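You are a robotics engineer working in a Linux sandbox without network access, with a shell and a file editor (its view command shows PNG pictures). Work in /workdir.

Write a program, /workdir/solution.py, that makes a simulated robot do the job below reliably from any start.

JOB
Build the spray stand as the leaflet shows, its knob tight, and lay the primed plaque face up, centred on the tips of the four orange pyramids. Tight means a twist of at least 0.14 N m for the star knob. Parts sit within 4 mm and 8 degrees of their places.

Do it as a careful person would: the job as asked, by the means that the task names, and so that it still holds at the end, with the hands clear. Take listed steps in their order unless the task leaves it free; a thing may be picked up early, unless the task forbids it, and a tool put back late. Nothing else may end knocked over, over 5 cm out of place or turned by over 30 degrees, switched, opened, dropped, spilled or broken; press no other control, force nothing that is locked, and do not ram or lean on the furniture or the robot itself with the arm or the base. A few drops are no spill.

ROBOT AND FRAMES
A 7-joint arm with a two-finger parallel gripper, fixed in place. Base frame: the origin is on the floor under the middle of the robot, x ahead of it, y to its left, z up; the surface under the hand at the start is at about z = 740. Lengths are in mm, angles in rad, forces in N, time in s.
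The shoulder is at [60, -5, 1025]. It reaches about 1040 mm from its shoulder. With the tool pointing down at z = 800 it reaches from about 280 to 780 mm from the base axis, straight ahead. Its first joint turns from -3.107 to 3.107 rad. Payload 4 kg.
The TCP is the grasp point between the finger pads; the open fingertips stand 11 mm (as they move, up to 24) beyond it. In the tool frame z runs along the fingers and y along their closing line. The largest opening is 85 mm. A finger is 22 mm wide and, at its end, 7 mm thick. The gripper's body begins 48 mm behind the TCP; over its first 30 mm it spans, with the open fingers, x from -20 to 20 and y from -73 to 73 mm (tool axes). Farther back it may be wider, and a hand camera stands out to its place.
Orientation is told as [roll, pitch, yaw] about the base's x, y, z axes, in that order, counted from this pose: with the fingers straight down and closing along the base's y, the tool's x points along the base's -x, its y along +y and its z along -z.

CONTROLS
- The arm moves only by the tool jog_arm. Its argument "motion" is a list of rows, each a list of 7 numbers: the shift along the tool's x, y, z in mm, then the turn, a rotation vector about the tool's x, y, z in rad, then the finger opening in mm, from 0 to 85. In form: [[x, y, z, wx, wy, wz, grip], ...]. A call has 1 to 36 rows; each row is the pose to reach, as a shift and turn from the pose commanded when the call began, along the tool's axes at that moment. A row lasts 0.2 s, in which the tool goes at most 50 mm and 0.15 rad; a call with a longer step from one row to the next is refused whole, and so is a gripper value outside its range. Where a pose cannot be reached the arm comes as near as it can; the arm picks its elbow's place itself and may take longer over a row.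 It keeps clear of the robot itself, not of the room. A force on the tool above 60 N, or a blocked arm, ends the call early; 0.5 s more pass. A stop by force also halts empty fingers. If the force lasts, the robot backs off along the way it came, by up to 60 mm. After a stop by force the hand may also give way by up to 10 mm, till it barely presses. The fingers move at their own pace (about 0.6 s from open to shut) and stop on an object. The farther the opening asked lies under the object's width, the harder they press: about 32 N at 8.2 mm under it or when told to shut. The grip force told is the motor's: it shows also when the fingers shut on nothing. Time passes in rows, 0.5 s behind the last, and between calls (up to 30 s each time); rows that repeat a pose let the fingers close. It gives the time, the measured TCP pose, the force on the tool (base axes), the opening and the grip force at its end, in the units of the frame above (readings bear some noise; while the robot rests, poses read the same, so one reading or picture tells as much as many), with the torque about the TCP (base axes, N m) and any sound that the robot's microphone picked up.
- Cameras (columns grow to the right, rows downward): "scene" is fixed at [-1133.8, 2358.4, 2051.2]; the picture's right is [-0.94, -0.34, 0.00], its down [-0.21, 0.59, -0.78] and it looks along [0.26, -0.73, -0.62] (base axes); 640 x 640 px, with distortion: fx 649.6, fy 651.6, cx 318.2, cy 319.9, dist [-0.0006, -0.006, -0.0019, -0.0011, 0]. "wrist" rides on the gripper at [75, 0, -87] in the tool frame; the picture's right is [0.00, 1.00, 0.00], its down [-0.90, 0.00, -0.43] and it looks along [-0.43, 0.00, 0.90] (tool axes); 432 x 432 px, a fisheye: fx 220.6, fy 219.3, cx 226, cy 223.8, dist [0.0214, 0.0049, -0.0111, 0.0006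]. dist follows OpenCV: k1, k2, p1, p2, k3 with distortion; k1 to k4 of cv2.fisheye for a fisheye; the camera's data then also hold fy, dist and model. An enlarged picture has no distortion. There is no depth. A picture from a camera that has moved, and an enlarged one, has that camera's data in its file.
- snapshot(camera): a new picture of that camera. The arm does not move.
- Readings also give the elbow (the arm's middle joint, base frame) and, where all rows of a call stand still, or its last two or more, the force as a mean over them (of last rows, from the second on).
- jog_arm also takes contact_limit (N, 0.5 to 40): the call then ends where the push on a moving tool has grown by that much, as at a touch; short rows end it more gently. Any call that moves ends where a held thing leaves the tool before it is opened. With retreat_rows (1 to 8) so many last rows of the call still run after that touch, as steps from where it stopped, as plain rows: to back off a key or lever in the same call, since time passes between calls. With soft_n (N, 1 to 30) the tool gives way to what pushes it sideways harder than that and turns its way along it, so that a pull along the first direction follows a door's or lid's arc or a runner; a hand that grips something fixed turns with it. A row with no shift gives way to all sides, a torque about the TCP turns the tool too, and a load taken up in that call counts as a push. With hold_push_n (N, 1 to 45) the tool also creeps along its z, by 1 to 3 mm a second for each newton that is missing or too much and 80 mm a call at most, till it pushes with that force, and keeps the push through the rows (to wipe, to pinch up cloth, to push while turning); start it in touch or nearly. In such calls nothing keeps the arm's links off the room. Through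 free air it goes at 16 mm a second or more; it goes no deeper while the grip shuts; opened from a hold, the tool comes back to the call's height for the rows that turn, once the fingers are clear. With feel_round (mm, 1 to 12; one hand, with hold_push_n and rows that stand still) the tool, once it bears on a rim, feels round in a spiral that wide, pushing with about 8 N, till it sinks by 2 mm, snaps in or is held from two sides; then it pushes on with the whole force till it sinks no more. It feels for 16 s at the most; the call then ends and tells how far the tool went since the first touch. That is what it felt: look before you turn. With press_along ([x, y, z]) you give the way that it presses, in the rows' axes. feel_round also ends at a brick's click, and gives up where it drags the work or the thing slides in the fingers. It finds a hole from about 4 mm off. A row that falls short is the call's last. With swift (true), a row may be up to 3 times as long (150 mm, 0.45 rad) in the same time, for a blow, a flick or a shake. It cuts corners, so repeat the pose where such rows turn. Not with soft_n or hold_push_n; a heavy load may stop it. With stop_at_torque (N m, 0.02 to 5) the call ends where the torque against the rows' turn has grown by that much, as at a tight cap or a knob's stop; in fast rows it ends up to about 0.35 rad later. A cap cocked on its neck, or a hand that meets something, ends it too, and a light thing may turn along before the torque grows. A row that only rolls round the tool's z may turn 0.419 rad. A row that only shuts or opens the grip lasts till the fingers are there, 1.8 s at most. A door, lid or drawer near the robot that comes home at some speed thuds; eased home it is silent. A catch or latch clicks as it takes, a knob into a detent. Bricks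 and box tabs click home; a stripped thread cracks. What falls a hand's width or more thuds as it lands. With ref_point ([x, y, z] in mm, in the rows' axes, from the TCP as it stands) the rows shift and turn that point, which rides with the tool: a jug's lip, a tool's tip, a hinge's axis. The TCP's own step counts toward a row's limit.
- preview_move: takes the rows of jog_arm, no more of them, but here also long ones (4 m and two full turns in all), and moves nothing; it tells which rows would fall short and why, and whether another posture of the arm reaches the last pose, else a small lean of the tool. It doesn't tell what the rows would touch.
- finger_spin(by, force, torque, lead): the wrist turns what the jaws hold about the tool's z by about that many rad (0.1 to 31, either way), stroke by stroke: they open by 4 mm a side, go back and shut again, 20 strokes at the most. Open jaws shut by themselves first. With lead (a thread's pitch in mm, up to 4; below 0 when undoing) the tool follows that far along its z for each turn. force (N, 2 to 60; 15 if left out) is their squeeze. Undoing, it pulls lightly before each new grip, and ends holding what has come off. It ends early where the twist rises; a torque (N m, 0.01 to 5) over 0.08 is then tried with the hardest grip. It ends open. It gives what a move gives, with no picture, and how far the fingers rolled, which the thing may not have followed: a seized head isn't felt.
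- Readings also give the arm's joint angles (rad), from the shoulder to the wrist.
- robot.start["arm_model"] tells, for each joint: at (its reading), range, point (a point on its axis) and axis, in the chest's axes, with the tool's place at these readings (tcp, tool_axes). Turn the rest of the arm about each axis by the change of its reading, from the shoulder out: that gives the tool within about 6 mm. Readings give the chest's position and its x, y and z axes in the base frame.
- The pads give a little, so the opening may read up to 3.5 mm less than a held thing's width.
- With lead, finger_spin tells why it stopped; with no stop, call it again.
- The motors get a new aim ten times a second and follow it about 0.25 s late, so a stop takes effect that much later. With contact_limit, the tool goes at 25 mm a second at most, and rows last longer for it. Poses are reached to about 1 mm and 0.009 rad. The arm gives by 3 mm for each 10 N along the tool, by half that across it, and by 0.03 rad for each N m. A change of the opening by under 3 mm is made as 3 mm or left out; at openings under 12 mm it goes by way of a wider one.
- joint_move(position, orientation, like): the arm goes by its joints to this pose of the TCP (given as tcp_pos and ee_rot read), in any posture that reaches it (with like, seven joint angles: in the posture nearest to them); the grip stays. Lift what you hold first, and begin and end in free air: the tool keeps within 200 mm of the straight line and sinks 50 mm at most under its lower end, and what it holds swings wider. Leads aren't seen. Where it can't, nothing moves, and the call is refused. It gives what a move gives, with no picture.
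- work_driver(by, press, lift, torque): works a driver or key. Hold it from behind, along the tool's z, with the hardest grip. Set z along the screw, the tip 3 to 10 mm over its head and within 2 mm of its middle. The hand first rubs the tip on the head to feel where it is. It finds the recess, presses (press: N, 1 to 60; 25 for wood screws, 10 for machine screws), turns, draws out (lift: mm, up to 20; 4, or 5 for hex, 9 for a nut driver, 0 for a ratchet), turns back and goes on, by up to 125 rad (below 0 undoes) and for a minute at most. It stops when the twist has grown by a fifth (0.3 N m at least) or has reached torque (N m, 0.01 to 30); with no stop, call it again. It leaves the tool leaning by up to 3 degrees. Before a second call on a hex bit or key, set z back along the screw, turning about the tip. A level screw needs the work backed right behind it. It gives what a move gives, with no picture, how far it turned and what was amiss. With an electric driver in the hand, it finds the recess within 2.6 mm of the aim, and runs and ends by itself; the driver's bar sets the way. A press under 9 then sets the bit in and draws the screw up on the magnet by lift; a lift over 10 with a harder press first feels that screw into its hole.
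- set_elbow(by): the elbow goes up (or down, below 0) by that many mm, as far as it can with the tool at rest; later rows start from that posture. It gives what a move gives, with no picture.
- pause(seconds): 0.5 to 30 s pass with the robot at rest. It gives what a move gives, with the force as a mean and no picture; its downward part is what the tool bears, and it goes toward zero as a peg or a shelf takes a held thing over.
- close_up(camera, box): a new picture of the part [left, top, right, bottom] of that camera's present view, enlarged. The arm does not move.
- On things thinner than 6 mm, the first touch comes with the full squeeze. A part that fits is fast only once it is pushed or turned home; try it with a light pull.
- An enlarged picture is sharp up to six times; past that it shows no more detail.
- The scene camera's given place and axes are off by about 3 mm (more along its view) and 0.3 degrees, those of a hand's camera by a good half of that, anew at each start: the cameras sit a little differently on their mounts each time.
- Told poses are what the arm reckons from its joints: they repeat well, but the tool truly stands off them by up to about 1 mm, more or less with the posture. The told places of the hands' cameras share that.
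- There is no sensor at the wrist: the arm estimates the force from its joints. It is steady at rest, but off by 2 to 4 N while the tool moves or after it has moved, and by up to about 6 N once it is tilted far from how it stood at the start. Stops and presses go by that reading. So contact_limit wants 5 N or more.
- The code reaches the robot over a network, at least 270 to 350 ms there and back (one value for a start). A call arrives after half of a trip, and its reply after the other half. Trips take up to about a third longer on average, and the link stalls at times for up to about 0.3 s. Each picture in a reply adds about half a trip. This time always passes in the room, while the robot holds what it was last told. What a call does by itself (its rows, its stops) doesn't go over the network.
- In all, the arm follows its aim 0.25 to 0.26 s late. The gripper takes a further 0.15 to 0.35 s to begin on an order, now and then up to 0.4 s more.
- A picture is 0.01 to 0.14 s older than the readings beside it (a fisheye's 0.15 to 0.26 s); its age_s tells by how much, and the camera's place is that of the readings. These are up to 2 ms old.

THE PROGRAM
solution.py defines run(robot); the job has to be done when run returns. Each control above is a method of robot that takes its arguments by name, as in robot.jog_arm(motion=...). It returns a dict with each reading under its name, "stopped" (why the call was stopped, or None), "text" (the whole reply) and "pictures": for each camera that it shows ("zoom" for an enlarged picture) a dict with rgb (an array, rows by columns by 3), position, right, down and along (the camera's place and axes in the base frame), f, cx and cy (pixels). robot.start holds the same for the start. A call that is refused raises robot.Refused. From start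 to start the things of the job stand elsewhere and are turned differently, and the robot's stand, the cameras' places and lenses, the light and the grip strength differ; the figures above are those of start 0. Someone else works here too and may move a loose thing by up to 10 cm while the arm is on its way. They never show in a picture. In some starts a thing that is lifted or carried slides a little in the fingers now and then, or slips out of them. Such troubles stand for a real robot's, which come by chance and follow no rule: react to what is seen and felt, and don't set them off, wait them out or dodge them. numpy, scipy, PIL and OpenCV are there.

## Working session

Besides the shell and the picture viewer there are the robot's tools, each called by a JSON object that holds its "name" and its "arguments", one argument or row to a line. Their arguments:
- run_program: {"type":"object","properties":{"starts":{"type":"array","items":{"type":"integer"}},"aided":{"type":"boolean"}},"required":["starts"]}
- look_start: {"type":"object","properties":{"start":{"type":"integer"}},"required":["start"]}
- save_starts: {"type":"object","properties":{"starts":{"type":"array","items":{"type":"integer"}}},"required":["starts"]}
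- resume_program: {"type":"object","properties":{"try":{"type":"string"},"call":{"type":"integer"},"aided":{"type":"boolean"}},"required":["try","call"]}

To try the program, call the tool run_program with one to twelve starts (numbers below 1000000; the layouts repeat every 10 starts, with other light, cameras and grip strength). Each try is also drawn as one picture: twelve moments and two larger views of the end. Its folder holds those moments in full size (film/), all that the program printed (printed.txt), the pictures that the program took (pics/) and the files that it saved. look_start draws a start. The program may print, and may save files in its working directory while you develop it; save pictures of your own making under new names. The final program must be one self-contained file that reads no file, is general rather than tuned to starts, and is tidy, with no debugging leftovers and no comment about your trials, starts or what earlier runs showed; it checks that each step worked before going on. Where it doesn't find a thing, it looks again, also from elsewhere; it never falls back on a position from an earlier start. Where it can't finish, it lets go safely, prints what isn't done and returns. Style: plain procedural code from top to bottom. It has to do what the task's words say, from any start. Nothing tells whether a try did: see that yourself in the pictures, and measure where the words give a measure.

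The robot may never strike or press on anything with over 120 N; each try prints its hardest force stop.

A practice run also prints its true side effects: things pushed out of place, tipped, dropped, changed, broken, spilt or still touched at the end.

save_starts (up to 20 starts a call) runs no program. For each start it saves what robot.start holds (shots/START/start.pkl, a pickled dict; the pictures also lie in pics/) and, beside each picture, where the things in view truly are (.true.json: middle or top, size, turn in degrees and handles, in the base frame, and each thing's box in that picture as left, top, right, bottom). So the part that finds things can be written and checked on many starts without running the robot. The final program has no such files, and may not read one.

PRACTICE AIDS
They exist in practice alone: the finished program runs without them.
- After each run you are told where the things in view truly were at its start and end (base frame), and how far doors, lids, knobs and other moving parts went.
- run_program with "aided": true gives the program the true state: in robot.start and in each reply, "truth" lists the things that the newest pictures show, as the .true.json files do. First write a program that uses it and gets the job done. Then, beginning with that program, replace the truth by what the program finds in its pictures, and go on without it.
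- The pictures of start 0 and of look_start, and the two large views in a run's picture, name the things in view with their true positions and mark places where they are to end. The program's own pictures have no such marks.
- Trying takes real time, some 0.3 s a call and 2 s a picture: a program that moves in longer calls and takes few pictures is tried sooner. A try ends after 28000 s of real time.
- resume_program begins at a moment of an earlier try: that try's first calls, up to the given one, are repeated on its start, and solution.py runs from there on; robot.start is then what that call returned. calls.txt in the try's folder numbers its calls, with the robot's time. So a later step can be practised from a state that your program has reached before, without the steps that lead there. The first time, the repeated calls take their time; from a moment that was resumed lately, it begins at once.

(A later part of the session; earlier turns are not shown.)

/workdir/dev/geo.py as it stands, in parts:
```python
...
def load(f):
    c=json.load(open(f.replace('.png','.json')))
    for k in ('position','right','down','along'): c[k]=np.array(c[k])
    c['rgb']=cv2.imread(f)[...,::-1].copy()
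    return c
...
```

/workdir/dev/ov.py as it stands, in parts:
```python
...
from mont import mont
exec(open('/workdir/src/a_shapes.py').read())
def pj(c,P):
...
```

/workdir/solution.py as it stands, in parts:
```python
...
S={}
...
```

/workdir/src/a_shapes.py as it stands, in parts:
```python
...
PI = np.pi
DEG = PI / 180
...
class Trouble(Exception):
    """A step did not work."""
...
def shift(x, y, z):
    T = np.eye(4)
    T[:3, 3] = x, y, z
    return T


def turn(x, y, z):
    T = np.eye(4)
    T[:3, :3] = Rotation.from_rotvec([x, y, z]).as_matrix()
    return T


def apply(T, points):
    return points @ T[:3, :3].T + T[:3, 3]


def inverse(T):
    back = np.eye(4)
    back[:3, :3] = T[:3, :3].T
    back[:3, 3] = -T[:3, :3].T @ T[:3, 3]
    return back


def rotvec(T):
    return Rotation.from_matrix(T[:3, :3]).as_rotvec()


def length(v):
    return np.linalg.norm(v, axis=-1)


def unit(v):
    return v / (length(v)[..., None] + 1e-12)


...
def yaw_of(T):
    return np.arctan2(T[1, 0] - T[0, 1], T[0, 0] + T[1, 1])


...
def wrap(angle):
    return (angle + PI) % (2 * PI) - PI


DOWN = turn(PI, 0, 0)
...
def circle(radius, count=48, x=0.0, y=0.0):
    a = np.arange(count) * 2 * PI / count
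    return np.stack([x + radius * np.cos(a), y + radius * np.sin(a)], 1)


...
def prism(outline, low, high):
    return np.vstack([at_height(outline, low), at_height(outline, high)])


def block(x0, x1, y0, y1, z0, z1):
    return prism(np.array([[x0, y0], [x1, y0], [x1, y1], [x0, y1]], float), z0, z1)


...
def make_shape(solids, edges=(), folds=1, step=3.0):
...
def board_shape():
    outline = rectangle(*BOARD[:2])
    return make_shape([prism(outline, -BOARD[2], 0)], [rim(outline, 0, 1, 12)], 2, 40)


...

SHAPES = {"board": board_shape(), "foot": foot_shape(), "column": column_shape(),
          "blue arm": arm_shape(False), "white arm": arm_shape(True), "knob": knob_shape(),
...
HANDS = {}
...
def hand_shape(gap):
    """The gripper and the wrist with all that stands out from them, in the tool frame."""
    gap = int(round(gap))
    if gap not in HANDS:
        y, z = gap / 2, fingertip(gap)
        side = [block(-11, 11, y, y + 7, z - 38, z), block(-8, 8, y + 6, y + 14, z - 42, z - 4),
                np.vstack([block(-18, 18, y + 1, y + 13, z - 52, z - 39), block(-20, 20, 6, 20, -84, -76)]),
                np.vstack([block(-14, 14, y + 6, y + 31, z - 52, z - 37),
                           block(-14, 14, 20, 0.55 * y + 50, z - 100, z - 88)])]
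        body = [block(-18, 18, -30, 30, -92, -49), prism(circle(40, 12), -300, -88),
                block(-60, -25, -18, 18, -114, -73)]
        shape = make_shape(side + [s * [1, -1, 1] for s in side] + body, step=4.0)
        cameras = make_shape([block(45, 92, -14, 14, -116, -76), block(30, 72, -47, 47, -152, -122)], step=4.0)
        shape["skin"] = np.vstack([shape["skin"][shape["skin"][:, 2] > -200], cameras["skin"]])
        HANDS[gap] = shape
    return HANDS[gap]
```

View /workdir/pics/a.png

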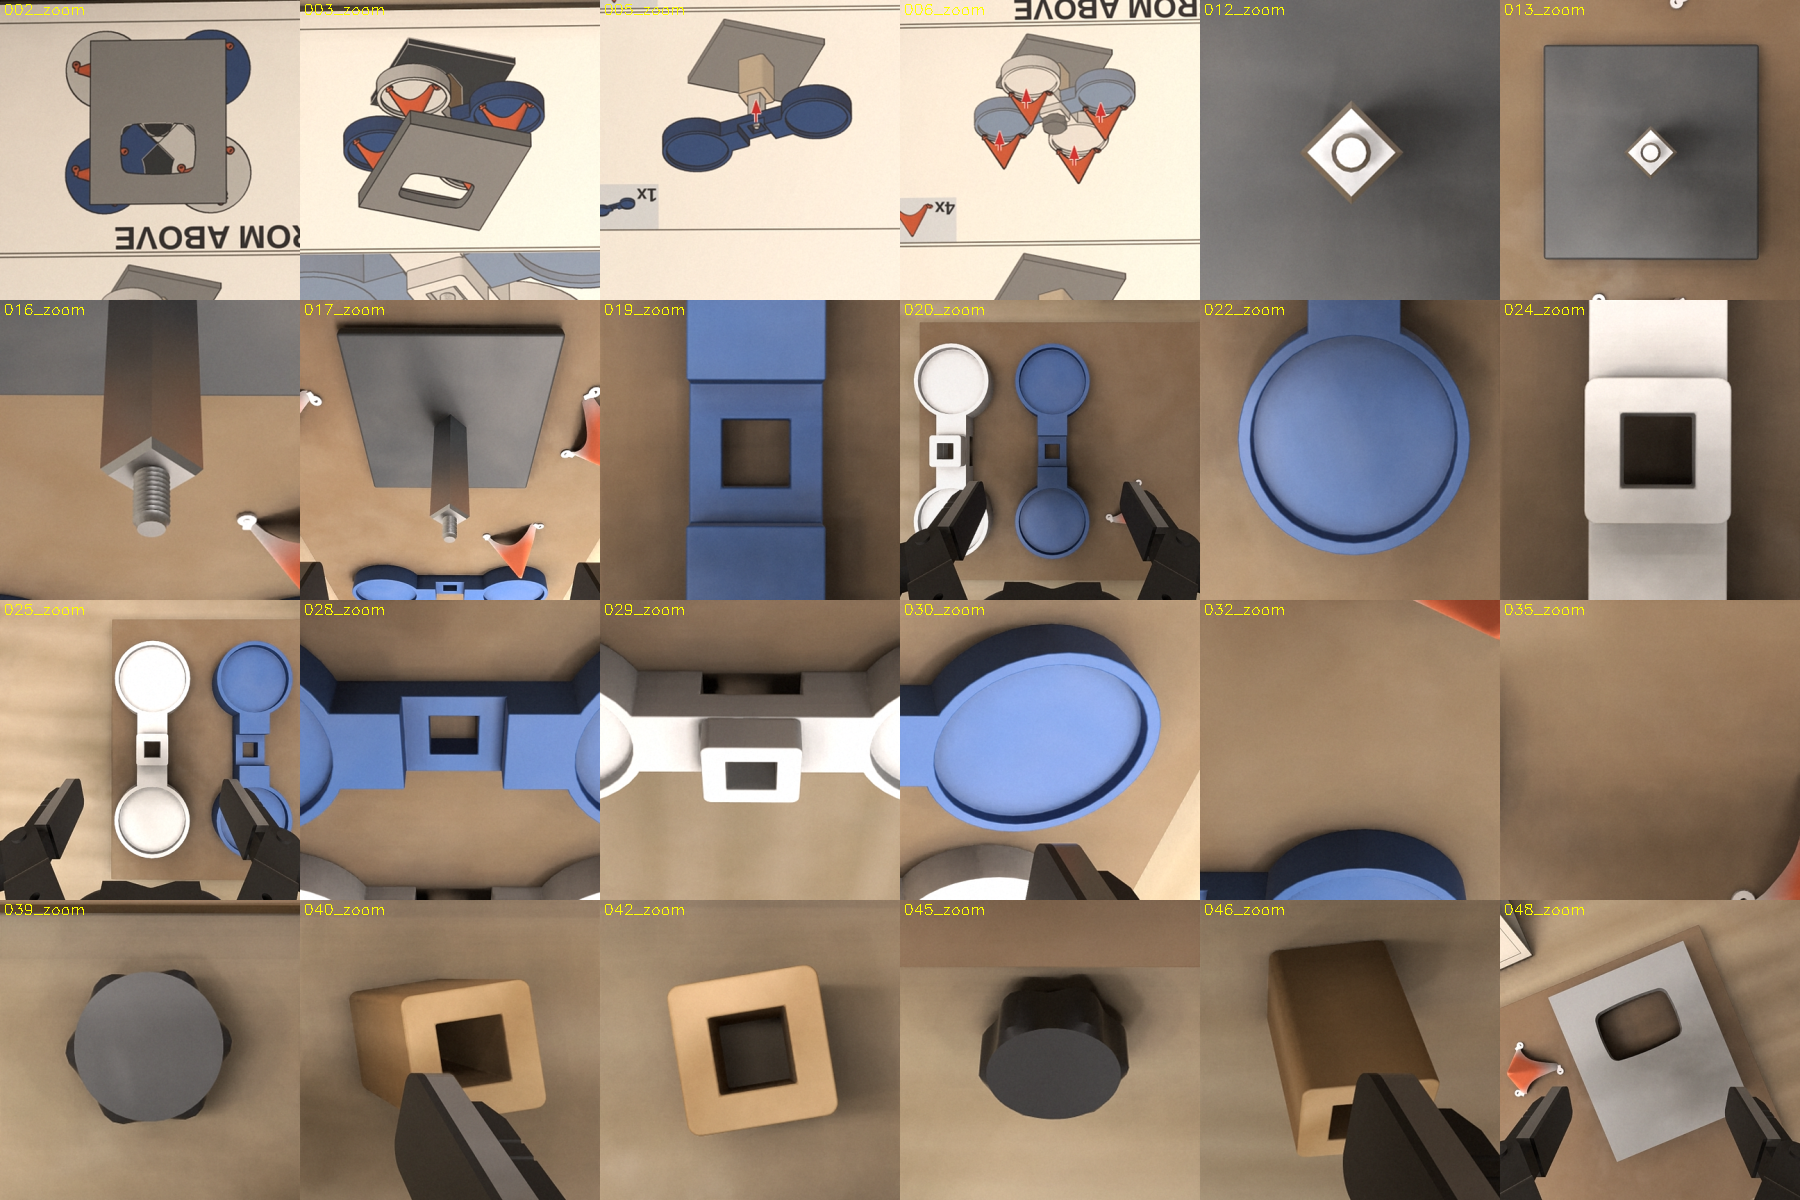

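```bash
cd /workdir; cat > src/b_motion.py <<'E'


# ---------------------------------------------------------------- room
# NOW holds the robot, its last reply, the pose and opening last commanded, the
# things as last seen and the thing in the hand with its pose in the tool frame.

NOW = {}
CELL, REACH = 2.0, 1200.0


def others(*things):
    return [t for t in NOW["things"] if not any(t is x for x in (*things, NOW["held"]))]


def cells_of(points):
    index = np.clip(np.rint((points[..., :2] + REACH) / CELL), 0, 2 * REACH / CELL).astype(int)
    return index[..., 0], index[..., 1]


def height_map(things):
    """How high the table and these things stand, cell by cell."""
    heights = np.full((int(2 * REACH / CELL) + 1,) * 2, NOW["table"], np.float32)
    for thing in things:
        shape, T = SHAPES[thing["kind"]], thing["pose"]
        skin = apply(T, shape["skin"])
        np.maximum.at(heights, cells_of(skin), skin[:, 2])
        i, j = cells_of(apply(T, shape["corners"]))
        patch = np.s_[i.min():i.max() + 1, j.min():j.max() + 1]
        grid = np.moveaxis(np.mgrid[patch], 0, -1) * CELL - REACH
        for planes in shape["solids"]:
            planes = planes @ inverse(T)
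            rise = np.where(np.abs(planes[:, 2]) < 1e-4, 1e-4, planes[:, 2])
            z = -(grid @ planes[:, :2].T + planes[:, 3]) / rise
            top, bottom = z[..., rise > 0].min(-1), z[..., rise < 0].max(-1)
            heights[patch] = np.maximum(heights[patch], np.where(top >= bottom, top, 0))
    return heights


def widened(heights, margin):
    size = 2 * int(round(margin / CELL)) + 1
    return cv2.dilate(heights, cv2.getStructuringElement(cv2.MORPH_ELLIPSE, (size, size)))


def headroom(heights, T, points):
    """How far the lowest of these points, placed by T, stays above what is under it."""
    placed = apply(T, points)
    return (placed[:, 2] - heights[cells_of(placed)]).min()


def carried_points():
    points = hand_shape(NOW["reply"]["finger_gap"])["skin"]
    if NOW["held"]:
        return np.vstack([points, apply(NOW["hold"], SHAPES[NOW["held"]["kind"]]["skin"][::3])])
    return np.vstack([points, hand_shape(NOW["gap"])["skin"]])


# ---------------------------------------------------------------- moving

SHOULDER = np.array([60.0, 0.0, 1025.0])
UPPER_ARM, FOREARM, HAND = 420.8, 314.3, 309.4
UPRIGHT = np.diag([-1.0, 1.0, -1.0])


def joints_for(T):
    """The joint angles for a pose, with the elbow straight up."""
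    wrist = T[:3, 3] - HAND * T[:3, 2] - SHOULDER
    q1 = np.arctan2(wrist[1], wrist[0])
    q4 = np.arccos(np.clip((wrist @ wrist - UPPER_ARM ** 2 - FOREARM ** 2) / (2 * UPPER_ARM * FOREARM), -1, 1))
    q2 = np.arctan2(np.hypot(*wrist[:2]), wrist[2]) - np.arctan2(FOREARM * np.sin(q4), UPPER_ARM + FOREARM * np.cos(q4))
    M = (turn(0, 0, q1) @ turn(0, q2 + q4, 0)).T @ T
    return np.array([q1, q2, 0, q4, -np.arctan2(M[1, 2], M[0, 2]), np.arccos(np.clip(M[2, 2], -1, 1)),
                     wrap(PI - np.arctan2(M[2, 1], -M[2, 0]))])


def strain(T):
    """0 for an easy posture, growing toward the joints' ends; infinite beyond them."""
    _, _, _, q4, q5, q6, q7 = joints_for(T)
    spare = np.array([q4 - 0.42, 2.3 - q4, 1.9 - abs(q5), q6 - 0.3, 1.95 - q6, (2.65 - abs(q7)) / 2])
    return np.inf if spare.min() < 0 else (np.maximum(0, 1 - spare / 0.4) ** 2).sum()


def azimuth(point):
    return np.arctan2(point[1] - SHOULDER[1], point[0] - SHOULDER[0])


def to_polar(T):
    """Azimuth, radius and height of the TCP, then the tool's lean and heading against the radius."""
    a = azimuth(T[:3, 3])
    local = turn(0, 0, -a) @ T @ DOWN
    heading = yaw_of(local)
    return np.array([a, length((T[:3, 3] - SHOULDER)[:2]), T[2, 3],
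                     *rotvec(local @ turn(0, 0, -heading))[:2], heading])


def from_polar(a, radius, z, lean_x, lean_y, heading):
    return (shift(*SHOULDER[:2], z) @ turn(0, 0, a) @ shift(radius, 0, 0)
            @ turn(lean_x, lean_y, 0) @ turn(0, 0, heading) @ DOWN)


def raised(T, by):
    return shift(0, 0, by) @ T


def tool_pose():
    T = shift(*NOW["reply"]["tcp_pos"])
    T[:3, :3] = Rotation.from_euler("xyz", NOW["reply"]["ee_rot"]).as_matrix() @ UPRIGHT
    return T


def apart(A, B):
    return length(A[:3, 3] - B[:3, 3]), length(rotvec(inverse(A) @ B))


def line(A, B, step=40.0):
    distance, angle = apart(A, B)
    count = int(max(distance / step, angle / 0.11)) + 1
    way, swing = B[:3, 3] - A[:3, 3], rotvec(inverse(A) @ B)
    return [shift(*way * s) @ A @ turn(*swing * s) for s in np.arange(1, count + 1) / count]


def jog(poses, gap=None, **options):
    """Run through the poses. Returns why the arm stopped early, or None."""
    if gap is not None:
        NOW["gap"] = gap
    for first in range(0, len(poses), 20):
        part = poses[first:first + 20]
        steps = [inverse(NOW["aim"]) @ T for T in part]
        rows = [[float(v) for v in (*S[:3, 3], *rotvec(S), NOW["gap"])] for S in steps]
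        NOW["reply"] = NOW["robot"].jog_arm(motion=rows, **options)
        stopped = NOW["reply"]["stopped"]
        NOW["aim"] = tool_pose() if stopped or "hold_push_n" in options else part[-1]
        if stopped:
            return stopped
    return None


def slide(T, step=40.0, **options):
    return jog(line(NOW["aim"], T, step), **options)


def set_gap(gap):
    jog([NOW["aim"]] * 2, gap)


def swing_to(T):
    """Go by the joints, which also brings the arm into its plain posture."""
    angles = Rotation.from_matrix(T[:3, :3] @ UPRIGHT).as_euler("xyz")
    NOW["reply"] = NOW["robot"].joint_move(position=T[:3, 3].tolist(), orientation=angles.tolist(),
                                           like=joints_for(T).tolist())
    NOW["aim"] = tool_pose()


def travel(T, gap=None):
    """Go up as far as needed, across on an arc round the robot, and down to T."""
    if gap is not None:
        NOW["gap"] = gap
    begin, end = to_polar(NOW["aim"]), to_polar(T)
    distance, _ = apart(NOW["aim"], T)
    count = int(distance / 15 + length((end - begin)[[0, 3, 4, 5]]) / 0.06) + 2
    way = np.linspace(begin, end, count)
    heights, points = widened(height_map(others()), 12), carried_points()
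    if distance > 150:
        heights = np.maximum(heights, NOW["table"] + 65)
    way[:, 2] = np.maximum(way[:, 2], max(w[2] + 10 - headroom(heights, from_polar(*w), points) for w in way))
    for w in way:
        while joints_for(from_polar(*w))[3] < 0.36 and w[1] > 400:
            w[1] -= 3
    across, step = [from_polar(*w) for w in way], 25.0 if NOW["held"] else 40.0
    poses = line(NOW["aim"], across[0], step) + [across[0]]
    for here, ahead in zip(across, across[1:]):
        if (np.array(apart(poses[-1], ahead)) > (step, 0.11)).any():
            poses += line(poses[-1], here, step)
    poses += line(poses[-1], across[-1], step) + [across[-1]] + line(across[-1], T, step)
    stopped = jog(poses)
    if stopped:
        raise Trouble(f"the arm stopped on its way: {stopped}")
E
cat > src/c_sight.py <<'E'


# ---------------------------------------------------------------- pictures

def camera_pose(picture):
    T = np.eye(4)
    T[:3] = np.column_stack([picture[k] for k in ("right", "down", "along", "position")])
    return T


def project(view, points):
    p = apply(inverse(view["pose"]), points)
    if "dist" not in view:
        return p[..., :2] / np.maximum(p[..., 2:], 1) * view["f"] + (view["cx"], view["cy"])
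    angle = np.arctan2(length(p[..., :2]), p[..., 2])[..., None]
    bent = angle * np.polyval([*view["dist"][::-1], 1], np.minimum(angle, 1.3) ** 2)
    return unit(p[..., :2]) * bent * (view["f"], view["fy"]) + (view["cx"], view["cy"])


def hand_and_load(T):
    """The hand at T and what it holds, as (shape, pose) pairs."""
    bodies = [(hand_shape(NOW["reply"]["finger_gap"]), T)]
    if NOW["held"]:
        bodies.append((SHAPES[NOW["held"]["kind"]], T @ NOW["hold"]))
    return bodies


def bodies_of(things):
    return [(SHAPES[t["kind"]], t["pose"]) for t in things]


def view_from(reply, name):
    NOW["reply"] = reply
    view = dict(reply["pictures"][name], tool=tool_pose(), hand=hand_and_load(tool_pose()))
    view["pose"] = camera_pose(view)
    view["pose"][:3, 3] += view["tool"][:3, :3] @ NOW["camera offset"]
    return view


def wide_look():
    return view_from(NOW["robot"].snapshot(camera="wrist"), "wrist")


def lens_at(T):
    return dict(NOW["lens"], pose=T @ NOW["mount"])


def close_look(points, margin):
    """An enlarged picture of these points with a margin (mm) round them."""
    lens = lens_at(tool_pose())
    pixels, size = project(lens, points), lens["rgb"].shape[0]
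    extra = margin * lens["f"] / length(points.mean(0) - lens["pose"][:3, 3])
    half = np.clip(np.ptp(pixels, axis=0).max() / 2 + extra, size / 12, size / 3.2)
    middle = np.clip((pixels.min(0) + pixels.max(0)) / 2, half, size - half)
    box = [int(v) for v in (*(middle - half), *(middle + half))]
    return view_from(NOW["robot"].close_up(camera="wrist", box=box), "zoom")


def hidden(points, eye, bodies, grow=0.0):
    """Which points a body, grown by so much, hides from the eye."""
    found = np.zeros(len(points), bool)
    for shape, T in bodies:
        p, e = apply(inverse(T), points), apply(inverse(T), eye)
        nearest = e + (p - e) * np.clip((p - e) @ (shape["middle"] - e) / length(p - e) ** 2, 0, 1)[:, None]
        if not (length(nearest - shape["middle"]) < shape["radius"] + grow).any():
            continue
        for planes in shape["solids"]:
            start = p @ planes[:, :3].T + planes[:, 3] - grow
            rate = (e - p) @ planes[:, :3].T
            cross = -start / np.where(np.abs(rate) < 1e-9, 1e-9, rate)
            enter = np.where(rate < -1e-9, cross, 0).max(1)
            leave = np.where(rate < -1e-9, 1, cross).min(1)
            found |= leave > enter
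    return found


def share_seen(T, points, things):
    """The share of the points that the camera would see with the tool at T."""
    lens = lens_at(T)
    off = project(lens, points) - np.array(lens["rgb"].shape[:2]) / 2
    inside = (np.abs(off).max(1) < 0.48 * lens["rgb"].shape[0]) & (length(off) < 0.52 * lens["rgb"].shape[0])
    eye = lens["pose"][:3, 3]
    return np.mean(inside & ~hidden(points, eye, hand_and_load(T), 3) & ~hidden(points, eye, bodies_of(things), -2))


def two_looks(points, margin, things, variant=0):
    """Two enlarged pictures of the points from places side by side; a variant looks from elsewhere."""
    middle, size = points.mean(0), np.ptp(points, axis=0).max()
    heights, body = widened(height_map(others()), 12), carried_points()
    heading_now, options = to_polar(NOW["aim"])[5], []
    for lean in (0.0, 0.25, 0.5, -0.3):
        for heading in np.arange(-3, 4) * PI / 4 + 0.4 * variant % (PI / 4):
            for distance in 165 + 0.35 * size + np.array([0, 45, 100]):
                frame = shift(*middle) @ turn(0, 0, azimuth(middle)) @ turn(0, -lean, 0) @ turn(0, 0, heading) @ DOWN
                pair = [frame @ shift(0, side * 0.27 * distance, -distance) @ shift(*-NOW["mount"][:3, 3])
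                        for side in (-1, 1)]
                cost = max(map(strain, pair)) + 2 * abs(lean) + distance / 120
                cost += 0.2 * abs(heading - heading_now - (variant and np.copysign(PI / 2, -heading_now)))
                options.append((cost, pair))
    best = (np.inf, None)
    for cost, pair in sorted(options, key=lambda o: o[0]):
        if cost < best[0] and min(headroom(heights, T, body) for T in pair) > 10:
            cost += 6 * sum(1 - share_seen(T, points, things) for T in pair)
            best = min(best, (cost, pair), key=lambda o: o[0])
    if best[1] is None:
        raise Trouble("there is no place to look from")
    views = []
    for T in sorted(best[1], key=lambda T: apart(T, NOW["aim"])[0]):
        travel(T)
        views.append(close_look(points, margin))
    return views
E
python3 - <<'E'
import re
s=open('/workdir/src/a_shapes.py').read()
old=s[s.index('        body = [block(-18, 18, -30, 30'):]
new='''        body = [block(-18, 18, -30, 30, -92, -60), block(-12, 12, -20, 20, -60, -48),
                prism(circle(40, 12), -160, -88), block(-60, -25, -18, 18, -114, -73)]
        shape = make_shape(side + [s * [1, -1, 1] for s in side] + body, step=5.0)
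        rear = make_shape([block(45, 100, -14, 14, -116, -76), block(30, 72, -47, 47, -152, -122),
                           prism(circle(50, 12), -340, -160)], step=12.0)
        shape["skin"] = np.vstack([shape["skin"], side[0], side[0] * [1, -1, 1], rear["skin"], rear["corners"]])
        HANDS[gap] = shape
    return HANDS[gap]
'''
s=s.replace(old,new)
s=s.replace('''SHAPES = {"board": board_shape(), "foot"''','''def leaflet_shape():
    """The room that the leaflet and its rest take up behind the board."""
    return make_shape([np.vstack([block(-250, 250, 0, 260, 0, 15), block(-250, 250, 160, 260, 15, 275)])], step=60)


SHAPES = {"board": board_shape(), "leaflet": leaflet_shape(), "foot"''')
open('/workdir/src/a_shapes.py','w').write(s)
E
cat > dev/build.sh <<'E'
#!/bin/bash
# usage: dev/build.sh [extra dev files]
cd /workdir; cat src/*.py "$@" > solution.py; python3 -c "import ast;ast.parse(open('solution.py').read())"; wc -l solution.py
E
chmod +x dev/build.sh
cat > dev/collect.py <<'E'


import pickle, time
NAMES={'square column':'column','blue cross arm':'blue arm','white cross arm':'white arm','orange pyramid':'pyramid','primed plaque':'plaque','star knob':'knob','stand foot':'foot','spray kit board':'board'}
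def truth_things(truth):
    out=[]
    for t in truth:
        k=NAMES.get(t['name'])
        if not k: continue
        z=t['foot_top_z'][0]
        if k=='column': z=t['centre'][2]
        if k=='board': z+=15
        yaw=t['yaw']*DEG+(PI/2 if 'arm' in k else 0)*0
        out.append(dict(kind=k,pose=shift(t['centre'][0],t['centre'][1],z)@turn(0,0,yaw),truth=t))
    return out
def slim(v):
    v=dict(v); v.pop('hand'); v['gap']=NOW['reply']['finger_gap']; v['truth']=NOW['reply'].get('truth'); return v
_jog=jog
def jog(poses,gap=None,**o):
    r=_jog(poses,gap,**o)
    d=inverse(poses[-1])@tool_pose()
    print('jog',len(poses),(tool_pose()-poses[-1])[:3,3].round(1),rotvec(d).round(3),np.round(NOW['reply']['joint angles'],2),joints_for(poses[-1]).round(2),r)
    return r
_cl=close_look
def close_look(p,m):
    a=tool_pose(); v=_cl(p,m); print('   settle',(tool_pose()-a)[:3,3].round(2),(inverse(v['tool'])@v['pose'])[:3,3].round(2),rotvec(inverse(v['tool'])@v['pose']).round(4)); return slim(v)
def run(robot):
    NOW.update({'robot':robot,'reply':robot.start,'gap':85,'held':None,'things':[],'table':740.0,'camera offset':np.zeros(3)})
    NOW['aim']=tool_pose(); NOW['lens']=robot.start['pictures']['wrist']; NOW['mount']=inverse(tool_pose())@camera_pose(NOW['lens'])
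    data={'start':{k:v for k,v in robot.start.items()},'survey':[],'close':[]}
    NOW['things']=truth_things(robot.start['truth'])
    a0=azimuth(NOW['aim'][:3,3]); print('start az',a0/DEG,NOW['aim'][:3,3])
    swing_to(from_polar(a0,500,1060,0,0,0))
    data['fingers']=[close_look(apply(tool_pose(),np.array([[0,-45,0],[0,45,0.]])),12)]
    for a in (-95,-60,-25,10,45):
        travel(from_polar(a*DEG,500,1070,0,-0.05,0)); data['survey'].append(slim(wide_look()))
    tr={}
    for v in [robot.start]+data['survey']:
        for t in v['truth']: tr[(t['name'],round(t['centre'][0]/5),round(t['centre'][1]/5))]=t
    NOW['things']=truth_things(tr.values())
    foot=[t for t in NOW['things'] if t['kind']=='foot'][0]
    NOW['things'].append(dict(kind='leaflet',pose=foot['pose']@shift(0,190,-15)))
    rng=np.random.default_rng(int(time.time()*1000)%100000)
    for t in sorted(NOW['things'],key=lambda t:-azimuth(t['pose'][:3,3])):
        if t['kind'] in('board','leaflet'): continue
        sh=SHAPES[t['kind']]
        G=shift(*rng.normal(0,5,2),0)@t['pose']
        pts=apply(G,sh['skin'][::7])
        t0=time.time()
        vs=two_looks(pts,25,others(t))
        print(t['kind'],G[:3,3].round(),time.time()-t0)
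        data['close'].append(dict(kind=t['kind'],guess=G,views=vs,truth=t['truth']))
    set_gap(36); data['fingers'].append(close_look(apply(tool_pose(),np.array([[0,-25,10],[0,25,10.]])),12))
    pickle.dump(data,open('data.pkl','wb'))
E
dev/build.sh dev/collect.py; python3 - <<'E'
import time;t=time.time()
exec(open('/workdir/solution.py').read())
print(time.time()-t); t=time.time(); print(len(hand_shape(42)['skin']),time.time()-t)
for k,s in SHAPES.items(): print(k,len(s['skin']),None if s['edges'] is None else len(s['edges']))
import json
for i in (1,2,8):
  print([(t['name'],t['yaw'],t['size'],t['tilt']) for t in json.load(open(f'/workdir/shots/{i}/pics/000_scene.true.json'))['things']])
E
```

```text
647 solution.py
0.7654378414154053
4007 0.06782412528991699
board 396 194
leaflet 161 None
foot 4804 260
column 992 440
blue arm 4589 564
white arm 4785 598
knob 402 324
pyramid 671 399
plaque 6804 336
[('square column', -171.0, [34.0, 34.0, 50.0], 0), ('blue cross arm', 0.0, [243.0, 83.0, 20.0], 0), ('white cross arm', 0.0, [243.0, 83.0, 32.0], 0), ('orange pyramid', 120.0, [60.0, 63.0, 47.0], 0), ('orange pyramid', -174.0, [60.0, 63.0, 47.0], 0), ('orange pyramid', 15.0, [60.0, 63.0, 47.0], 0), ('orange pyramid', -157.0, [60.0, 63.0, 47.0], 0), ('primed plaque', -90.0, [146.0, 178.0, 19.0], 0), ('star knob', 95.0, [36.0, 34.0, 18.0], 0), ('stand foot', -90.0, [130.0, 130.0, 105.0], 0), ('spray kit board', -90.0, [840.0, 320.0, 35.0], 0), ('spray stand leaflet', -89.0, [420.0, 193.0, 265.0], 0)]
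[('square column', 9.0, [34.0, 34.0, 50.0], 90), ('blue cross arm', 0.0, [243.0, 83.0, 20.0], 0), ('white cross arm', 0.0, [243.0, 83.0, 32.0], 0), ('orange pyramid', 120.0, [60.0, 63.0, 47.0], 0), ('orange pyramid', 175.0, [60.0, 63.0, 47.0], 0), ('orange pyramid', 127.0, [60.0, 63.0, 47.0], 20), ('orange pyramid', -161.0, [60.0, 63.0, 47.0], 0), ('primed plaque', -90.0, [146.0, 178.0, 19.0], 0), ('star knob', -27.0, [36.0, 34.0, 18.0], 0), ('stand foot', -90.0, [130.0, 130.0, 105.0], 0), ('spray kit board', -90.0, [840.0, 320.0, 35.0], 0)]
[('square column', -111.0, [34.0, 34.0, 50.0], 0), ('blue cross arm', -45.0, [243.0, 83.0, 20.0], 0), ('white cross arm', -45.0, [243.0, 83.0, 32.0], 0), ('orange pyramid', 75.0, [60.0, 63.0, 47.0], 0), ('orange pyramid', 89.0, [60.0, 63.0, 47.0], 0), ('orange pyramid', -136.0, [60.0, 63.0, 47.0], 0), ('orange pyramid', 147.0, [60.0, 63.0, 47.0], 0), ('primed plaque', -135.0, [146.0, 178.0, 19.0], 0), ('stand foot', -135.0, [130.0, 130.0, 105.0], 0)]
```

{"name": "run_program", "arguments": {
  "starts": [10,18],
  "aided": true
}}

```text
start 10: the program crashed; ended at 9 s after 2 calls; force stops 0; side effects: none; picture: runs/011_start10/film.png
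truly, at the start (base frame, mm): square column middle [512.0, -385.0, 780.0], turned 33.0 degrees; blue cross arm middle [627.0, 205.0, 765.0], turned 0.0 degrees; white cross arm middle [627.0, 320.0, 771.0], turned 0.0 degrees; orange pyramid middle [552.0, 108.0, 778.0], turned 120.0 degrees; orange pyramid middle [448.0, -72.0, 767.0], turned 117.0 degrees; orange pyramid middle [766.0, -223.0, 778.0], turned -58.0 degrees; orange pyramid middle [690.0, 74.0, 778.0], turned 121.0 degrees; primed plaque middle [672.0, -360.0, 784.0], turned -90.0 degrees; star knob middle [431.0, -427.0, 749.0], turned 26.0 degrees
truly, at the end (base frame, mm): square column middle [512.0, -385.0, 780.0], turned 33.0 degrees; blue cross arm middle [627.0, 205.0, 765.0], turned 0.0 degrees; white cross arm middle [627.0, 320.0, 771.0], turned 0.0 degrees; orange pyramid middle [552.0, 108.0, 778.0], turned 120.0 degrees; orange pyramid middle [448.0, -72.0, 767.0], turned 117.0 degrees; orange pyramid middle [766.0, -223.0, 778.0], turned -58.0 degrees; orange pyramid middle [690.0, 74.0, 778.0], turned 121.0 degrees; primed plaque middle [672.0, -360.0, 784.0], turned -90.0 degrees; star knob middle [431.0, -427.0, 749.0], turned 26.0 degrees
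start az 36.700425097829694 [ 390.7  246.5 1106.4]
Traceback (most recent call last):
  File "solution.py", line 627, in run
    data['fingers']=[close_look(apply(tool_pose(),np.array([[0,-45,0],[0,45,0.]])),12)]
                     ~~~~~~~~~~^^^^^^^^^^^^^^^^^^^^^^^^^^^^^^^^^^^^^^^^^^^^^^^^^^^^^^^
  File "solution.py", line 619, in close_look
    a=tool_pose(); v=_cl(p,m); print('   settle',(tool_pose()-a)[:3,3].round(2),(inverse(v['tool'])@v['pose'])[:3,3].round(2),rotvec(inverse(v['tool'])@v['pose']).round(4)); return slim(v)
                     ~~~^^^^^
  File "solution.py", line 538, in close_look
    return view_from(NOW["robot"].close_up(camera="wrist", box=box), "zoom")
  File "solution.py", line 516, in view_from
    view = dict(reply["pictures"][name], tool=tool_pose(), hand=hand_and_load(tool_pose()))
                                              ~~~~~~~~~^^
  File "solution.py", line 411, in tool_pose
    T = shift(*NOW["reply"]["tcp_pos"])
               ~~~~~~~~~~~~^^^^^^^^^^^
KeyError: 'tcp_pos'

start 18: the program crashed; ended at 6 s after 2 calls; force stops 0; side effects: none; picture: runs/011_start18/film.png
truly, at the start (base frame, mm): square column middle [27.0, -643.0, 765.0], turned -111.0 degrees; blue cross arm middle [553.0, -405.0, 765.0], turned -45.0 degrees; white cross arm middle [634.0, -323.0, 771.0], turned -45.0 degrees; orange pyramid middle [431.0, -420.0, 778.0], turned 75.0 degrees; orange pyramid middle [161.0, -596.0, 778.0], turned 89.0 degrees; orange pyramid middle [435.0, -695.0, 778.0], turned -136.0 degrees; orange pyramid middle [507.0, -497.0, 778.0], turned 146.0 degrees; primed plaque middle [185.0, -836.0, 784.0], turned -135.0 degrees; star knob middle [17.0, -724.0, 764.0], turned -159.0 degrees
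truly, at the end (base frame, mm): square column middle [27.0, -643.0, 765.0], turned -111.0 degrees; blue cross arm middle [553.0, -405.0, 765.0], turned -45.0 degrees; white cross arm middle [634.0, -323.0, 771.0], turned -45.0 degrees; orange pyramid middle [431.0, -420.0, 778.0], turned 75.0 degrees; orange pyramid middle [161.0, -596.0, 778.0], turned 89.0 degrees; orange pyramid middle [435.0, -695.0, 778.0], turned -136.0 degrees; orange pyramid middle [507.0, -497.0, 778.0], turned 146.0 degrees; primed plaque middle [185.0, -836.0, 784.0], turned -135.0 degrees; star knob middle [17.0, -724.0, 764.0], turned -159.0 degrees; stand foot middle [373.0, -585.0, 807.0], turned -135.0 degrees
start az -90.52422016826296 [  56.6 -371.6 1084.8]
Traceback (most recent call last):
  File "solution.py", line 627, in run
    data['fingers']=[close_look(apply(tool_pose(),np.array([[0,-45,0],[0,45,0.]])),12)]
                     ~~~~~~~~~~^^^^^^^^^^^^^^^^^^^^^^^^^^^^^^^^^^^^^^^^^^^^^^^^^^^^^^^
  File "solution.py", line 619, in close_look
    a=tool_pose(); v=_cl(p,m); print('   settle',(tool_pose()-a)[:3,3].round(2),(inverse(v['tool'])@v['pose'])[:3,3].round(2),rotvec(inverse(v['tool'])@v['pose']).round(4)); return slim(v)
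                     ~~~^^^^^
  File "solution.py", line 538, in close_look
    return view_from(NOW["robot"].close_up(camera="wrist", box=box), "zoom")
  File "solution.py", line 516, in view_from
    view = dict(reply["pictures"][name], tool=tool_pose(), hand=hand_and_load(tool_pose()))
                                              ~~~~~~~~~^^
  File "solution.py", line 411, in tool_pose
    T = shift(*NOW["reply"]["tcp_pos"])
               ~~~~~~~~~~~~^^^^^^^^^^^
KeyError: 'tcp_pos'
```

```bash
cd /workdir; python3 - <<'E'
s=open('src/c_sight.py').read()
s=s.replace('''    NOW["reply"] = reply
    view = dict(reply["pictures"][name]''','''    view = dict(reply["pictures"][name]''')
open('src/c_sight.py','w').write(s)
s=open('dev/collect.py').read()
s=s.replace("v['truth']=NOW['reply'].get('truth')","v['truth']=LAST[0]")
s=s.replace("_jog=jog","""LAST=[None]
_vf=view_from
def view_from(reply,name):
    LAST[0]=reply.get('truth'); return _vf(reply,name)
_jog=jog""")
open('dev/collect.py','w').write(s)
E
dev/build.sh dev/collect.py
```

```text
650 solution.py
```

{"name": "run_program", "arguments": {
  "starts": [10,18],
  "aided": true
}}

```text
start 10: the program ran to its end; ended at 101 s after 56 calls; force stops 0; side effects: none; picture: runs/012_start10/film.png
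truly, at the start (base frame, mm): square column middle [512.0, -385.0, 780.0], turned 33.0 degrees; blue cross arm middle [627.0, 205.0, 765.0], turned 0.0 degrees; white cross arm middle [627.0, 320.0, 771.0], turned 0.0 degrees; orange pyramid middle [552.0, 108.0, 778.0], turned 120.0 degrees; orange pyramid middle [448.0, -72.0, 767.0], turned 117.0 degrees; orange pyramid middle [766.0, -223.0, 778.0], turned -58.0 degrees; orange pyramid middle [690.0, 74.0, 778.0], turned 121.0 degrees; primed plaque middle [672.0, -360.0, 784.0], turned -90.0 degrees; star knob middle [431.0, -427.0, 749.0], turned 26.0 degrees
truly, at the end (base frame, mm): square column middle [512.0, -385.0, 780.0], turned 33.0 degrees; blue cross arm middle [627.0, 205.0, 765.0], turned 0.0 degrees; white cross arm middle [627.0, 320.0, 771.0], turned 0.0 degrees; orange pyramid middle [552.0, 108.0, 778.0], turned 120.0 degrees; orange pyramid middle [448.0, -72.0, 767.0], turned 117.0 degrees; orange pyramid middle [766.0, -223.0, 778.0], turned -58.0 degrees; orange pyramid middle [690.0, 74.0, 778.0], turned 121.0 degrees; primed plaque middle [672.0, -360.0, 784.0], turned -90.0 degrees; star knob middle [431.0, -427.0, 749.0], turned 26.0 degrees; stand foot middle [627.0, -50.0, 807.0], turned -90.0 degrees
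truly, parts that move: brown carton left bottom flap turns from 90 (shut) to 0 (open) degrees: 0 at the start, 0 to 0 on the way, 0 at the end; brown carton front bottom flap turns from 90 (shut) to 0 (open) degrees: 0 at the start, 0 to 0 on the way, 0 at the end; brown carton back bottom flap turns from 90 (shut) to 0 (open) degrees: 0 at the start, 0 to 0 on the way, 0 at the end; brown carton right bottom flap turns from 90 (shut) to 0 (open) degrees: -0 at the start, -0 to -0 on the way, -0 at the end
g 13 [ 0.3 -0.6  1. ] [-0.009 -0.001  0.005] [-0.51  0.59 -0.24  1.8   0.19  0.76  1.56] [-0.34  0.58  0.    1.81 -0.    0.76  1.74] None
   settle [0. 0. 0.] [ 75.87   0.37 -88.08] [-0.3483 -0.3493  1.5424]
jog 7 [0.6 0.3 0. ] [-0.009 -0.001  0.005] [-0.59  0.43 -0.26  2.13  0.19  0.6   1.59] [-0.39  0.42  0.    2.13 -0.    0.6   1.79] None
   settle [0. 0. 0.] [ 76.08   0.43 -87.98] [-0.3482 -0.349   1.5423]
pyramid [444. -67. 731.] 3.5971200466156006
jog 21 [ 0.  -0.6  2.4] [-0.004  0.005 -0.001] [-0.3   1.    0.22  0.81 -0.19  1.33  0.16] [-0.38  1.01  0.    0.8   0.    1.33  0.07] None
   settle [0. 0. 0.] [ 74.82  -0.51 -88.03] [-0.3467 -0.349   1.5424]
jog 7 [ 0.6 -0.6  2. ] [-0.004  0.005 -0.001] [-0.15  1.01  0.22  0.8  -0.19  1.34  0.01] [-0.22  1.01  0.    0.8   0.    1.33 -0.08] None
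   settle [0. 0. 0.] [ 75.12  -0.91 -88.53] [-0.3469 -0.3492  1.5424]
pyramid [ 762. -219.  755.] 4.356244325637817
jog 9 [ 0.3 -0.3  1.6] [0.004 0.009 0.   ] [-0.34  0.88  0.26  0.9  -0.2   1.38  0.01] [-0.43  0.88  0.    0.88  0.    1.38 -0.1 ] None
   settle [0. 0. 0.] [ 74.81  -1.03 -88.43] [-0.3498 -0.3479  1.5422]
jog 8 [ 0.  -0.3  1.4] [0.004 0.009 0.   ] [-0.53  0.88  0.25  0.9  -0.2   1.38  0.2 ] [-0.63  0.88  0.    0.88  0.    1.38  0.1 ] None
   settle [0. 0. 0.] [ 74.75  -1.11 -88.13] [-0.3499 -0.3481  1.5422]
plaque [ 671. -358.  775.] 3.4161081314086914
jog 8 [-0.1 -0.2  0.9] [0.002 0.007 0.003] [-0.42  0.67  0.32  1.51 -0.23  1.    0.09] [-0.61  0.67  0.    1.49  0.    0.98 -0.1 ] None
   settle [0. 0. 0.] [ 74.64  -0.79 -88.28] [-0.3489 -0.3497  1.542 ]
jog 7 [ 0.5 -0.5  0.8] [0.002 0.005 0.003] [-0.62  0.67  0.31  1.51 -0.23  1.    0.28] [-0.8   0.67  0.    1.49  0.    0.98  0.09] None
   settle [0. 0. 0.] [ 74.47  -0.93 -87.93] [-0.3475 -0.3483  1.5429]
column [ 511. -384.  780.] 3.184093713760376
jog 6 [ 0.9 -0.3  0.9] [0.005 0.002 0.   ] [-0.54  0.67  0.33  1.64 -0.27  0.87  0.14] [-0.74  0.66  0.    1.64  0.    0.84 -0.1 ] None
   settle [0. 0. 0.] [ 74.53  -0.66 -88.05] [-0.3494 -0.3493  1.5425]
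jog 7 [ 0.3 -0.3  0.3] [0.005 0.002 0.   ] [-0.74  0.67  0.32  1.64 -0.27  0.87  0.33] [-0.94  0.66  0.    1.64  0.    0.84  0.1 ] None
   settle [0. 0. 0.] [ 74.65  -0.95 -88.25] [-0.3497 -0.3489  1.5425]
knob [ 437. -422.  740.] 3.3399763107299805
jog 2 [ 0.4 -0.3  0.3] [0.003 0.002 0.   ] [-0.74  0.67  0.32  1.64 -0.27  0.87  0.33] [-0.94  0.66  0.    1.64  0.    0.84  0.1 ] None
   settle [0. 0. 0.] [ 74.59  -0.7  -88.15] [-0.3481 -0.3506  1.5422]

start 18: the program ran to its end; ended at 90 s after 55 calls; force stops 0; side effects: none; picture: runs/012_start18/film.png
truly, at the start (base frame, mm): square column middle [27.0, -643.0, 765.0], turned -111.0 degrees; blue cross arm middle [553.0, -405.0, 765.0], turned -45.0 degrees; white cross arm middle [634.0, -323.0, 771.0], turned -45.0 degrees; orange pyramid middle [431.0, -420.0, 778.0], turned 75.0 degrees; orange pyramid middle [161.0, -596.0, 778.0], turned 89.0 degrees; orange pyramid middle [435.0, -695.0, 778.0], turned -136.0 degrees; orange pyramid middle [507.0, -497.0, 778.0], turned 146.0 degrees; primed plaque middle [185.0, -836.0, 784.0], turned -135.0 degrees; star knob middle [17.0, -724.0, 764.0], turned -159.0 degrees
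truly, at the end (base frame, mm): square column middle [27.0, -643.0, 765.0], turned -111.0 degrees; blue cross arm middle [553.0, -405.0, 765.0], turned -45.0 degrees; white cross arm middle [634.0, -323.0, 771.0], turned -45.0 degrees; orange pyramid middle [431.0, -420.0, 778.0], turned 75.0 degrees; orange pyramid middle [161.0, -596.0, 778.0], turned 89.0 degrees; orange pyramid middle [435.0, -695.0, 778.0], turned -136.0 degrees; orange pyramid middle [507.0, -497.0, 778.0], turned 146.0 degrees; primed plaque middle [185.0, -836.0, 784.0], turned -135.0 degrees; star knob middle [17.0, -724.0, 764.0], turned -159.0 degrees; stand foot middle [373.0, -585.0, 807.0], turned -135.0 degrees; spray kit board middle [373.0, -585.0, 757.0], turned -135.0 degrees
003  0.002 -0.002] [-1.31  0.8  -0.28  1.14  0.21  1.23 -0.03] [-1.18  0.78  0.    1.15  0.    1.22  0.11] None
   settle [0. 0. 0.] [ 74.66   1.12 -88.35] [-0.3501 -0.3485  1.5429]
jog 8 [-0.5 -0.5 -0.9] [-0.003  0.002 -0.002] [-1.09  0.79 -0.26  1.14  0.2   1.22 -0.23] [-0.97  0.78  0.    1.15  0.    1.22 -0.1 ] None
   settle [0. 0. 0.] [ 74.82   0.41 -87.85] [-0.3498 -0.3487  1.5427]
foot [ 377. -581.  755.] 3.35420823097229
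jog 10 [-0.  -1.2 -0.6] [-0.003  0.003 -0.001] [-1.41  0.7  -0.18  1.47  0.14  0.98 -0.2 ] [-1.3   0.69  0.    1.47  0.    0.98 -0.09] None
   settle [0. 0. 0.] [ 74.92   0.71 -87.97] [-0.3496 -0.3481  1.5424]
jog 7 [-0.3 -0.5 -0.6] [-0.003  0.003 -0.001] [-1.61  0.7  -0.2   1.47  0.16  0.98 -0.03] [-1.49  0.69  0.    1.47  0.    0.98  0.1 ] None
   settle [0. 0. 0.] [ 74.95   0.51 -88.37] [-0.3497 -0.3481  1.5421]
pyramid [ 164. -593.  755.] 3.4289395809173584
jog 11 [-0.4 -0.5  0.1] [-0.003 -0.001 -0.002] [-1.58  0.96 -0.16  0.78  0.12  1.16  0.05] [-1.53  0.95  0.    0.78 -0.03  1.16  0.11] None
   settle [0. 0. 0.] [ 75.11   0.6  -88.  ] [-0.349  -0.3477  1.5421]
jog 8 [-0.6 -0.7  0.2] [-0.     0.005  0.001] [-1.38  0.96 -0.15  0.78  0.17  1.15 -0.17] [-1.33  0.95  0.    0.78  0.03  1.16 -0.11] None
   settle [0. 0. 0.] [ 74.84   0.57 -87.97] [-0.3501 -0.3497  1.5413]
plaque [ 182. -832.  775.] 3.5355000495910645
jog 11 [-0.4 -0.8 -0.6] [-0.002  0.002 -0.   ] [-1.63  0.79 -0.13  1.31  0.11  1.05 -0.16] [-1.55  0.78  0.    1.31  0.    1.05 -0.09] None
   settle [0. 0. 0.] [ 75.4    0.98 -87.95] [-0.3496 -0.3485  1.5418]
jog 7 [-0.1 -0.7 -0.6] [-0.002  0.002 -0.   ] [-1.79  0.79 -0.12  1.31  0.1   1.05  0.02] [-1.73  0.78  0.    1.31  0.    1.05  0.09] None
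   settle [0. 0. 0.] [ 75.     1.01 -87.95] [-0.3495 -0.3484  1.5418]
column [  17. -641.  765.] 3.6235601902008057
jog 7 [-0.6 -0.4 -0.8] [-0.     0.004  0.003] [-1.74  1.   -0.13  0.87  0.12  1.28  0.02] [-1.68  0.99  0.    0.87  0.    1.28  0.07] None
   settle [0. 0. 0.] [ 75.34   0.47 -88.3 ] [-0.3506 -0.3488  1.5421]
jog 7 [-0.2 -0.7 -0.6] [-0.     0.004  0.003] [-1.58  1.   -0.12  0.87  0.1   1.27 -0.12] [-1.54  0.99  0.    0.87  0.    1.28 -0.07] None
   settle [0. 0. 0.] [ 75.16   0.98 -88.1 ] [-0.3501 -0.3484  1.5419]
knob [  31. -727.  755.] 3.2595834732055664
jog 2 [-0.3 -0.7 -0.6] [-0.     0.004  0.003] [-1.58  1.   -0.12  0.87  0.1   1.27 -0.12] [-1.54  0.99  0.    0.87  0.    1.28 -0.07] None
   settle [0. 0. 0.] [ 75.15   0.88 -88.1 ] [-0.3502 -0.3484  1.5419]
```

```bash
cd /workdir; cat > dev/t_prec.py <<'E'


def run(robot):
    NOW.update({'robot':robot,'reply':robot.start,'gap':85,'held':None,'things':[],'table':740.0,'camera offset':np.zeros(3)})
    NOW['aim']=tool_pose(); NOW['lens']=robot.start['pictures']['wrist']; NOW['mount']=inverse(tool_pose())@camera_pose(NOW['lens'])
    f=open('log.txt','w')
    def err(tag,T):
        A=tool_pose(); print(tag,(A-T)[:3,3].round(1),(rotvec(A@inverse(T))*1000).round(0),np.round(NOW['reply']['wrist_force'],1),file=f)
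    a0=azimuth(NOW['aim'][:3,3])
    T=from_polar(a0,500,1060,0,0,0); swing_to(T); err('joint',T)
    for i in range(3):
        NOW['reply']=robot.pause(seconds=0.5); err(' pause',T)
    rng=np.random.default_rng(0)
    for k in range(8):
        T=from_polar(rng.uniform(-.3,.1),rng.uniform(520,640),920,0,0,rng.uniform(-1.5,1.5))
        if k%2: T=T@turn(0.5,0,0)
        travel(raised(T,50)); err('top',raised(T,50))
        NOW['reply']=robot.pause(seconds=0.5); err(' pause',raised(T,50))
        if k<2:
            for i in range(2):
                v=close_look(apply(T,np.zeros((2,3))),10); print('   cam',(inverse(v['tool'])@v['pose'])[:3,3].round(2),file=f)
        for h in (30,15,5,0):
            target=raised(T,h)
            A=tool_pose()
            if h==30: goal=target
            else:
                goal=shift(*(target-A)[:3,3])@NOW['aim']; goal[:3,:3]=target[:3,:3]@A[:3,:3].T@NOW['aim'][:3,:3]
            slide(goal,step=10); err('  %d'%h,target)
E
dev/build.sh dev/t_prec.py
```

```text
620 solution.py
```

{"name": "run_program", "arguments": {
  "starts": [1]
}}

```text
start 1: the program ran to its end; ended at 132 s after 61 calls; force stops 0; side effects: none; picture: runs/013_start1/film.png
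truly, at the start (base frame, mm): square column middle [416.0, -354.0, 765.0], turned -171.0 degrees; blue cross arm middle [627.0, 205.0, 765.0], turned 0.0 degrees; white cross arm middle [627.0, 320.0, 771.0], turned 0.0 degrees; orange pyramid middle [552.0, 108.0, 778.0], turned 120.0 degrees; orange pyramid middle [512.0, -47.0, 778.0], turned -174.0 degrees; orange pyramid middle [709.0, -222.0, 778.0], turned 15.0 degrees; orange pyramid middle [747.0, -63.0, 778.0], turned -157.0 degrees; primed plaque middle [672.0, -360.0, 784.0], turned -90.0 degrees; star knob middle [436.0, -277.0, 749.0], turned 95.0 degrees; stand foot middle [627.0, -50.0, 807.0], turned -90.0 degrees; spray kit board middle [627.0, -50.0, 757.0], turned -90.0 degrees; spray stand leaflet middle [928.0, -61.0, 873.0], turned -89.0 degrees
truly, at the end (base frame, mm): square column middle [416.0, -354.0, 765.0], turned -171.0 degrees; blue cross arm middle [627.0, 205.0, 765.0], turned 0.0 degrees; white cross arm middle [627.0, 320.0, 771.0], turned 0.0 degrees; orange pyramid middle [552.0, 108.0, 778.0], turned 120.0 degrees; orange pyramid middle [512.0, -47.0, 778.0], turned -174.0 degrees; orange pyramid middle [709.0, -222.0, 778.0], turned 15.0 degrees; orange pyramid middle [747.0, -63.0, 778.0], turned -157.0 degrees; primed plaque middle [672.0, -360.0, 784.0], turned -90.0 degrees; star knob middle [436.0, -277.0, 749.0], turned 95.0 degrees; stand foot middle [627.0, -50.0, 807.0], turned -90.0 degrees; spray kit board middle [627.0, -50.0, 757.0], turned -90.0 degrees; spray stand leaflet middle [928.0, -61.0, 873.0], turned -89.0 degrees; packing board middle [507.0, -265.0, 607.0], turned -90.0 degrees; award kit board middle [637.0, -50.0, 527.0], turned -90.0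 degrees; brown carton back bottom flap middle [413.0, 35.0, 612.0], turned to 0.0 degrees (shut 90.0, open 0.0)
truly, parts that move: brown carton back bottom flap turns from 90 (shut) to 0 (open) degrees: 0 at the start, 0 to 0 on the way, 0 at the end; brown carton front bottom flap turns from 90 (shut) to 0 (open) degrees: 0 at the start, 0 to 0 on the way, 0 at the end; brown carton left bottom flap turns from 90 (shut) to 0 (open) degrees: 0 at the start, 0 to 0 on the way, 0 at the end
```

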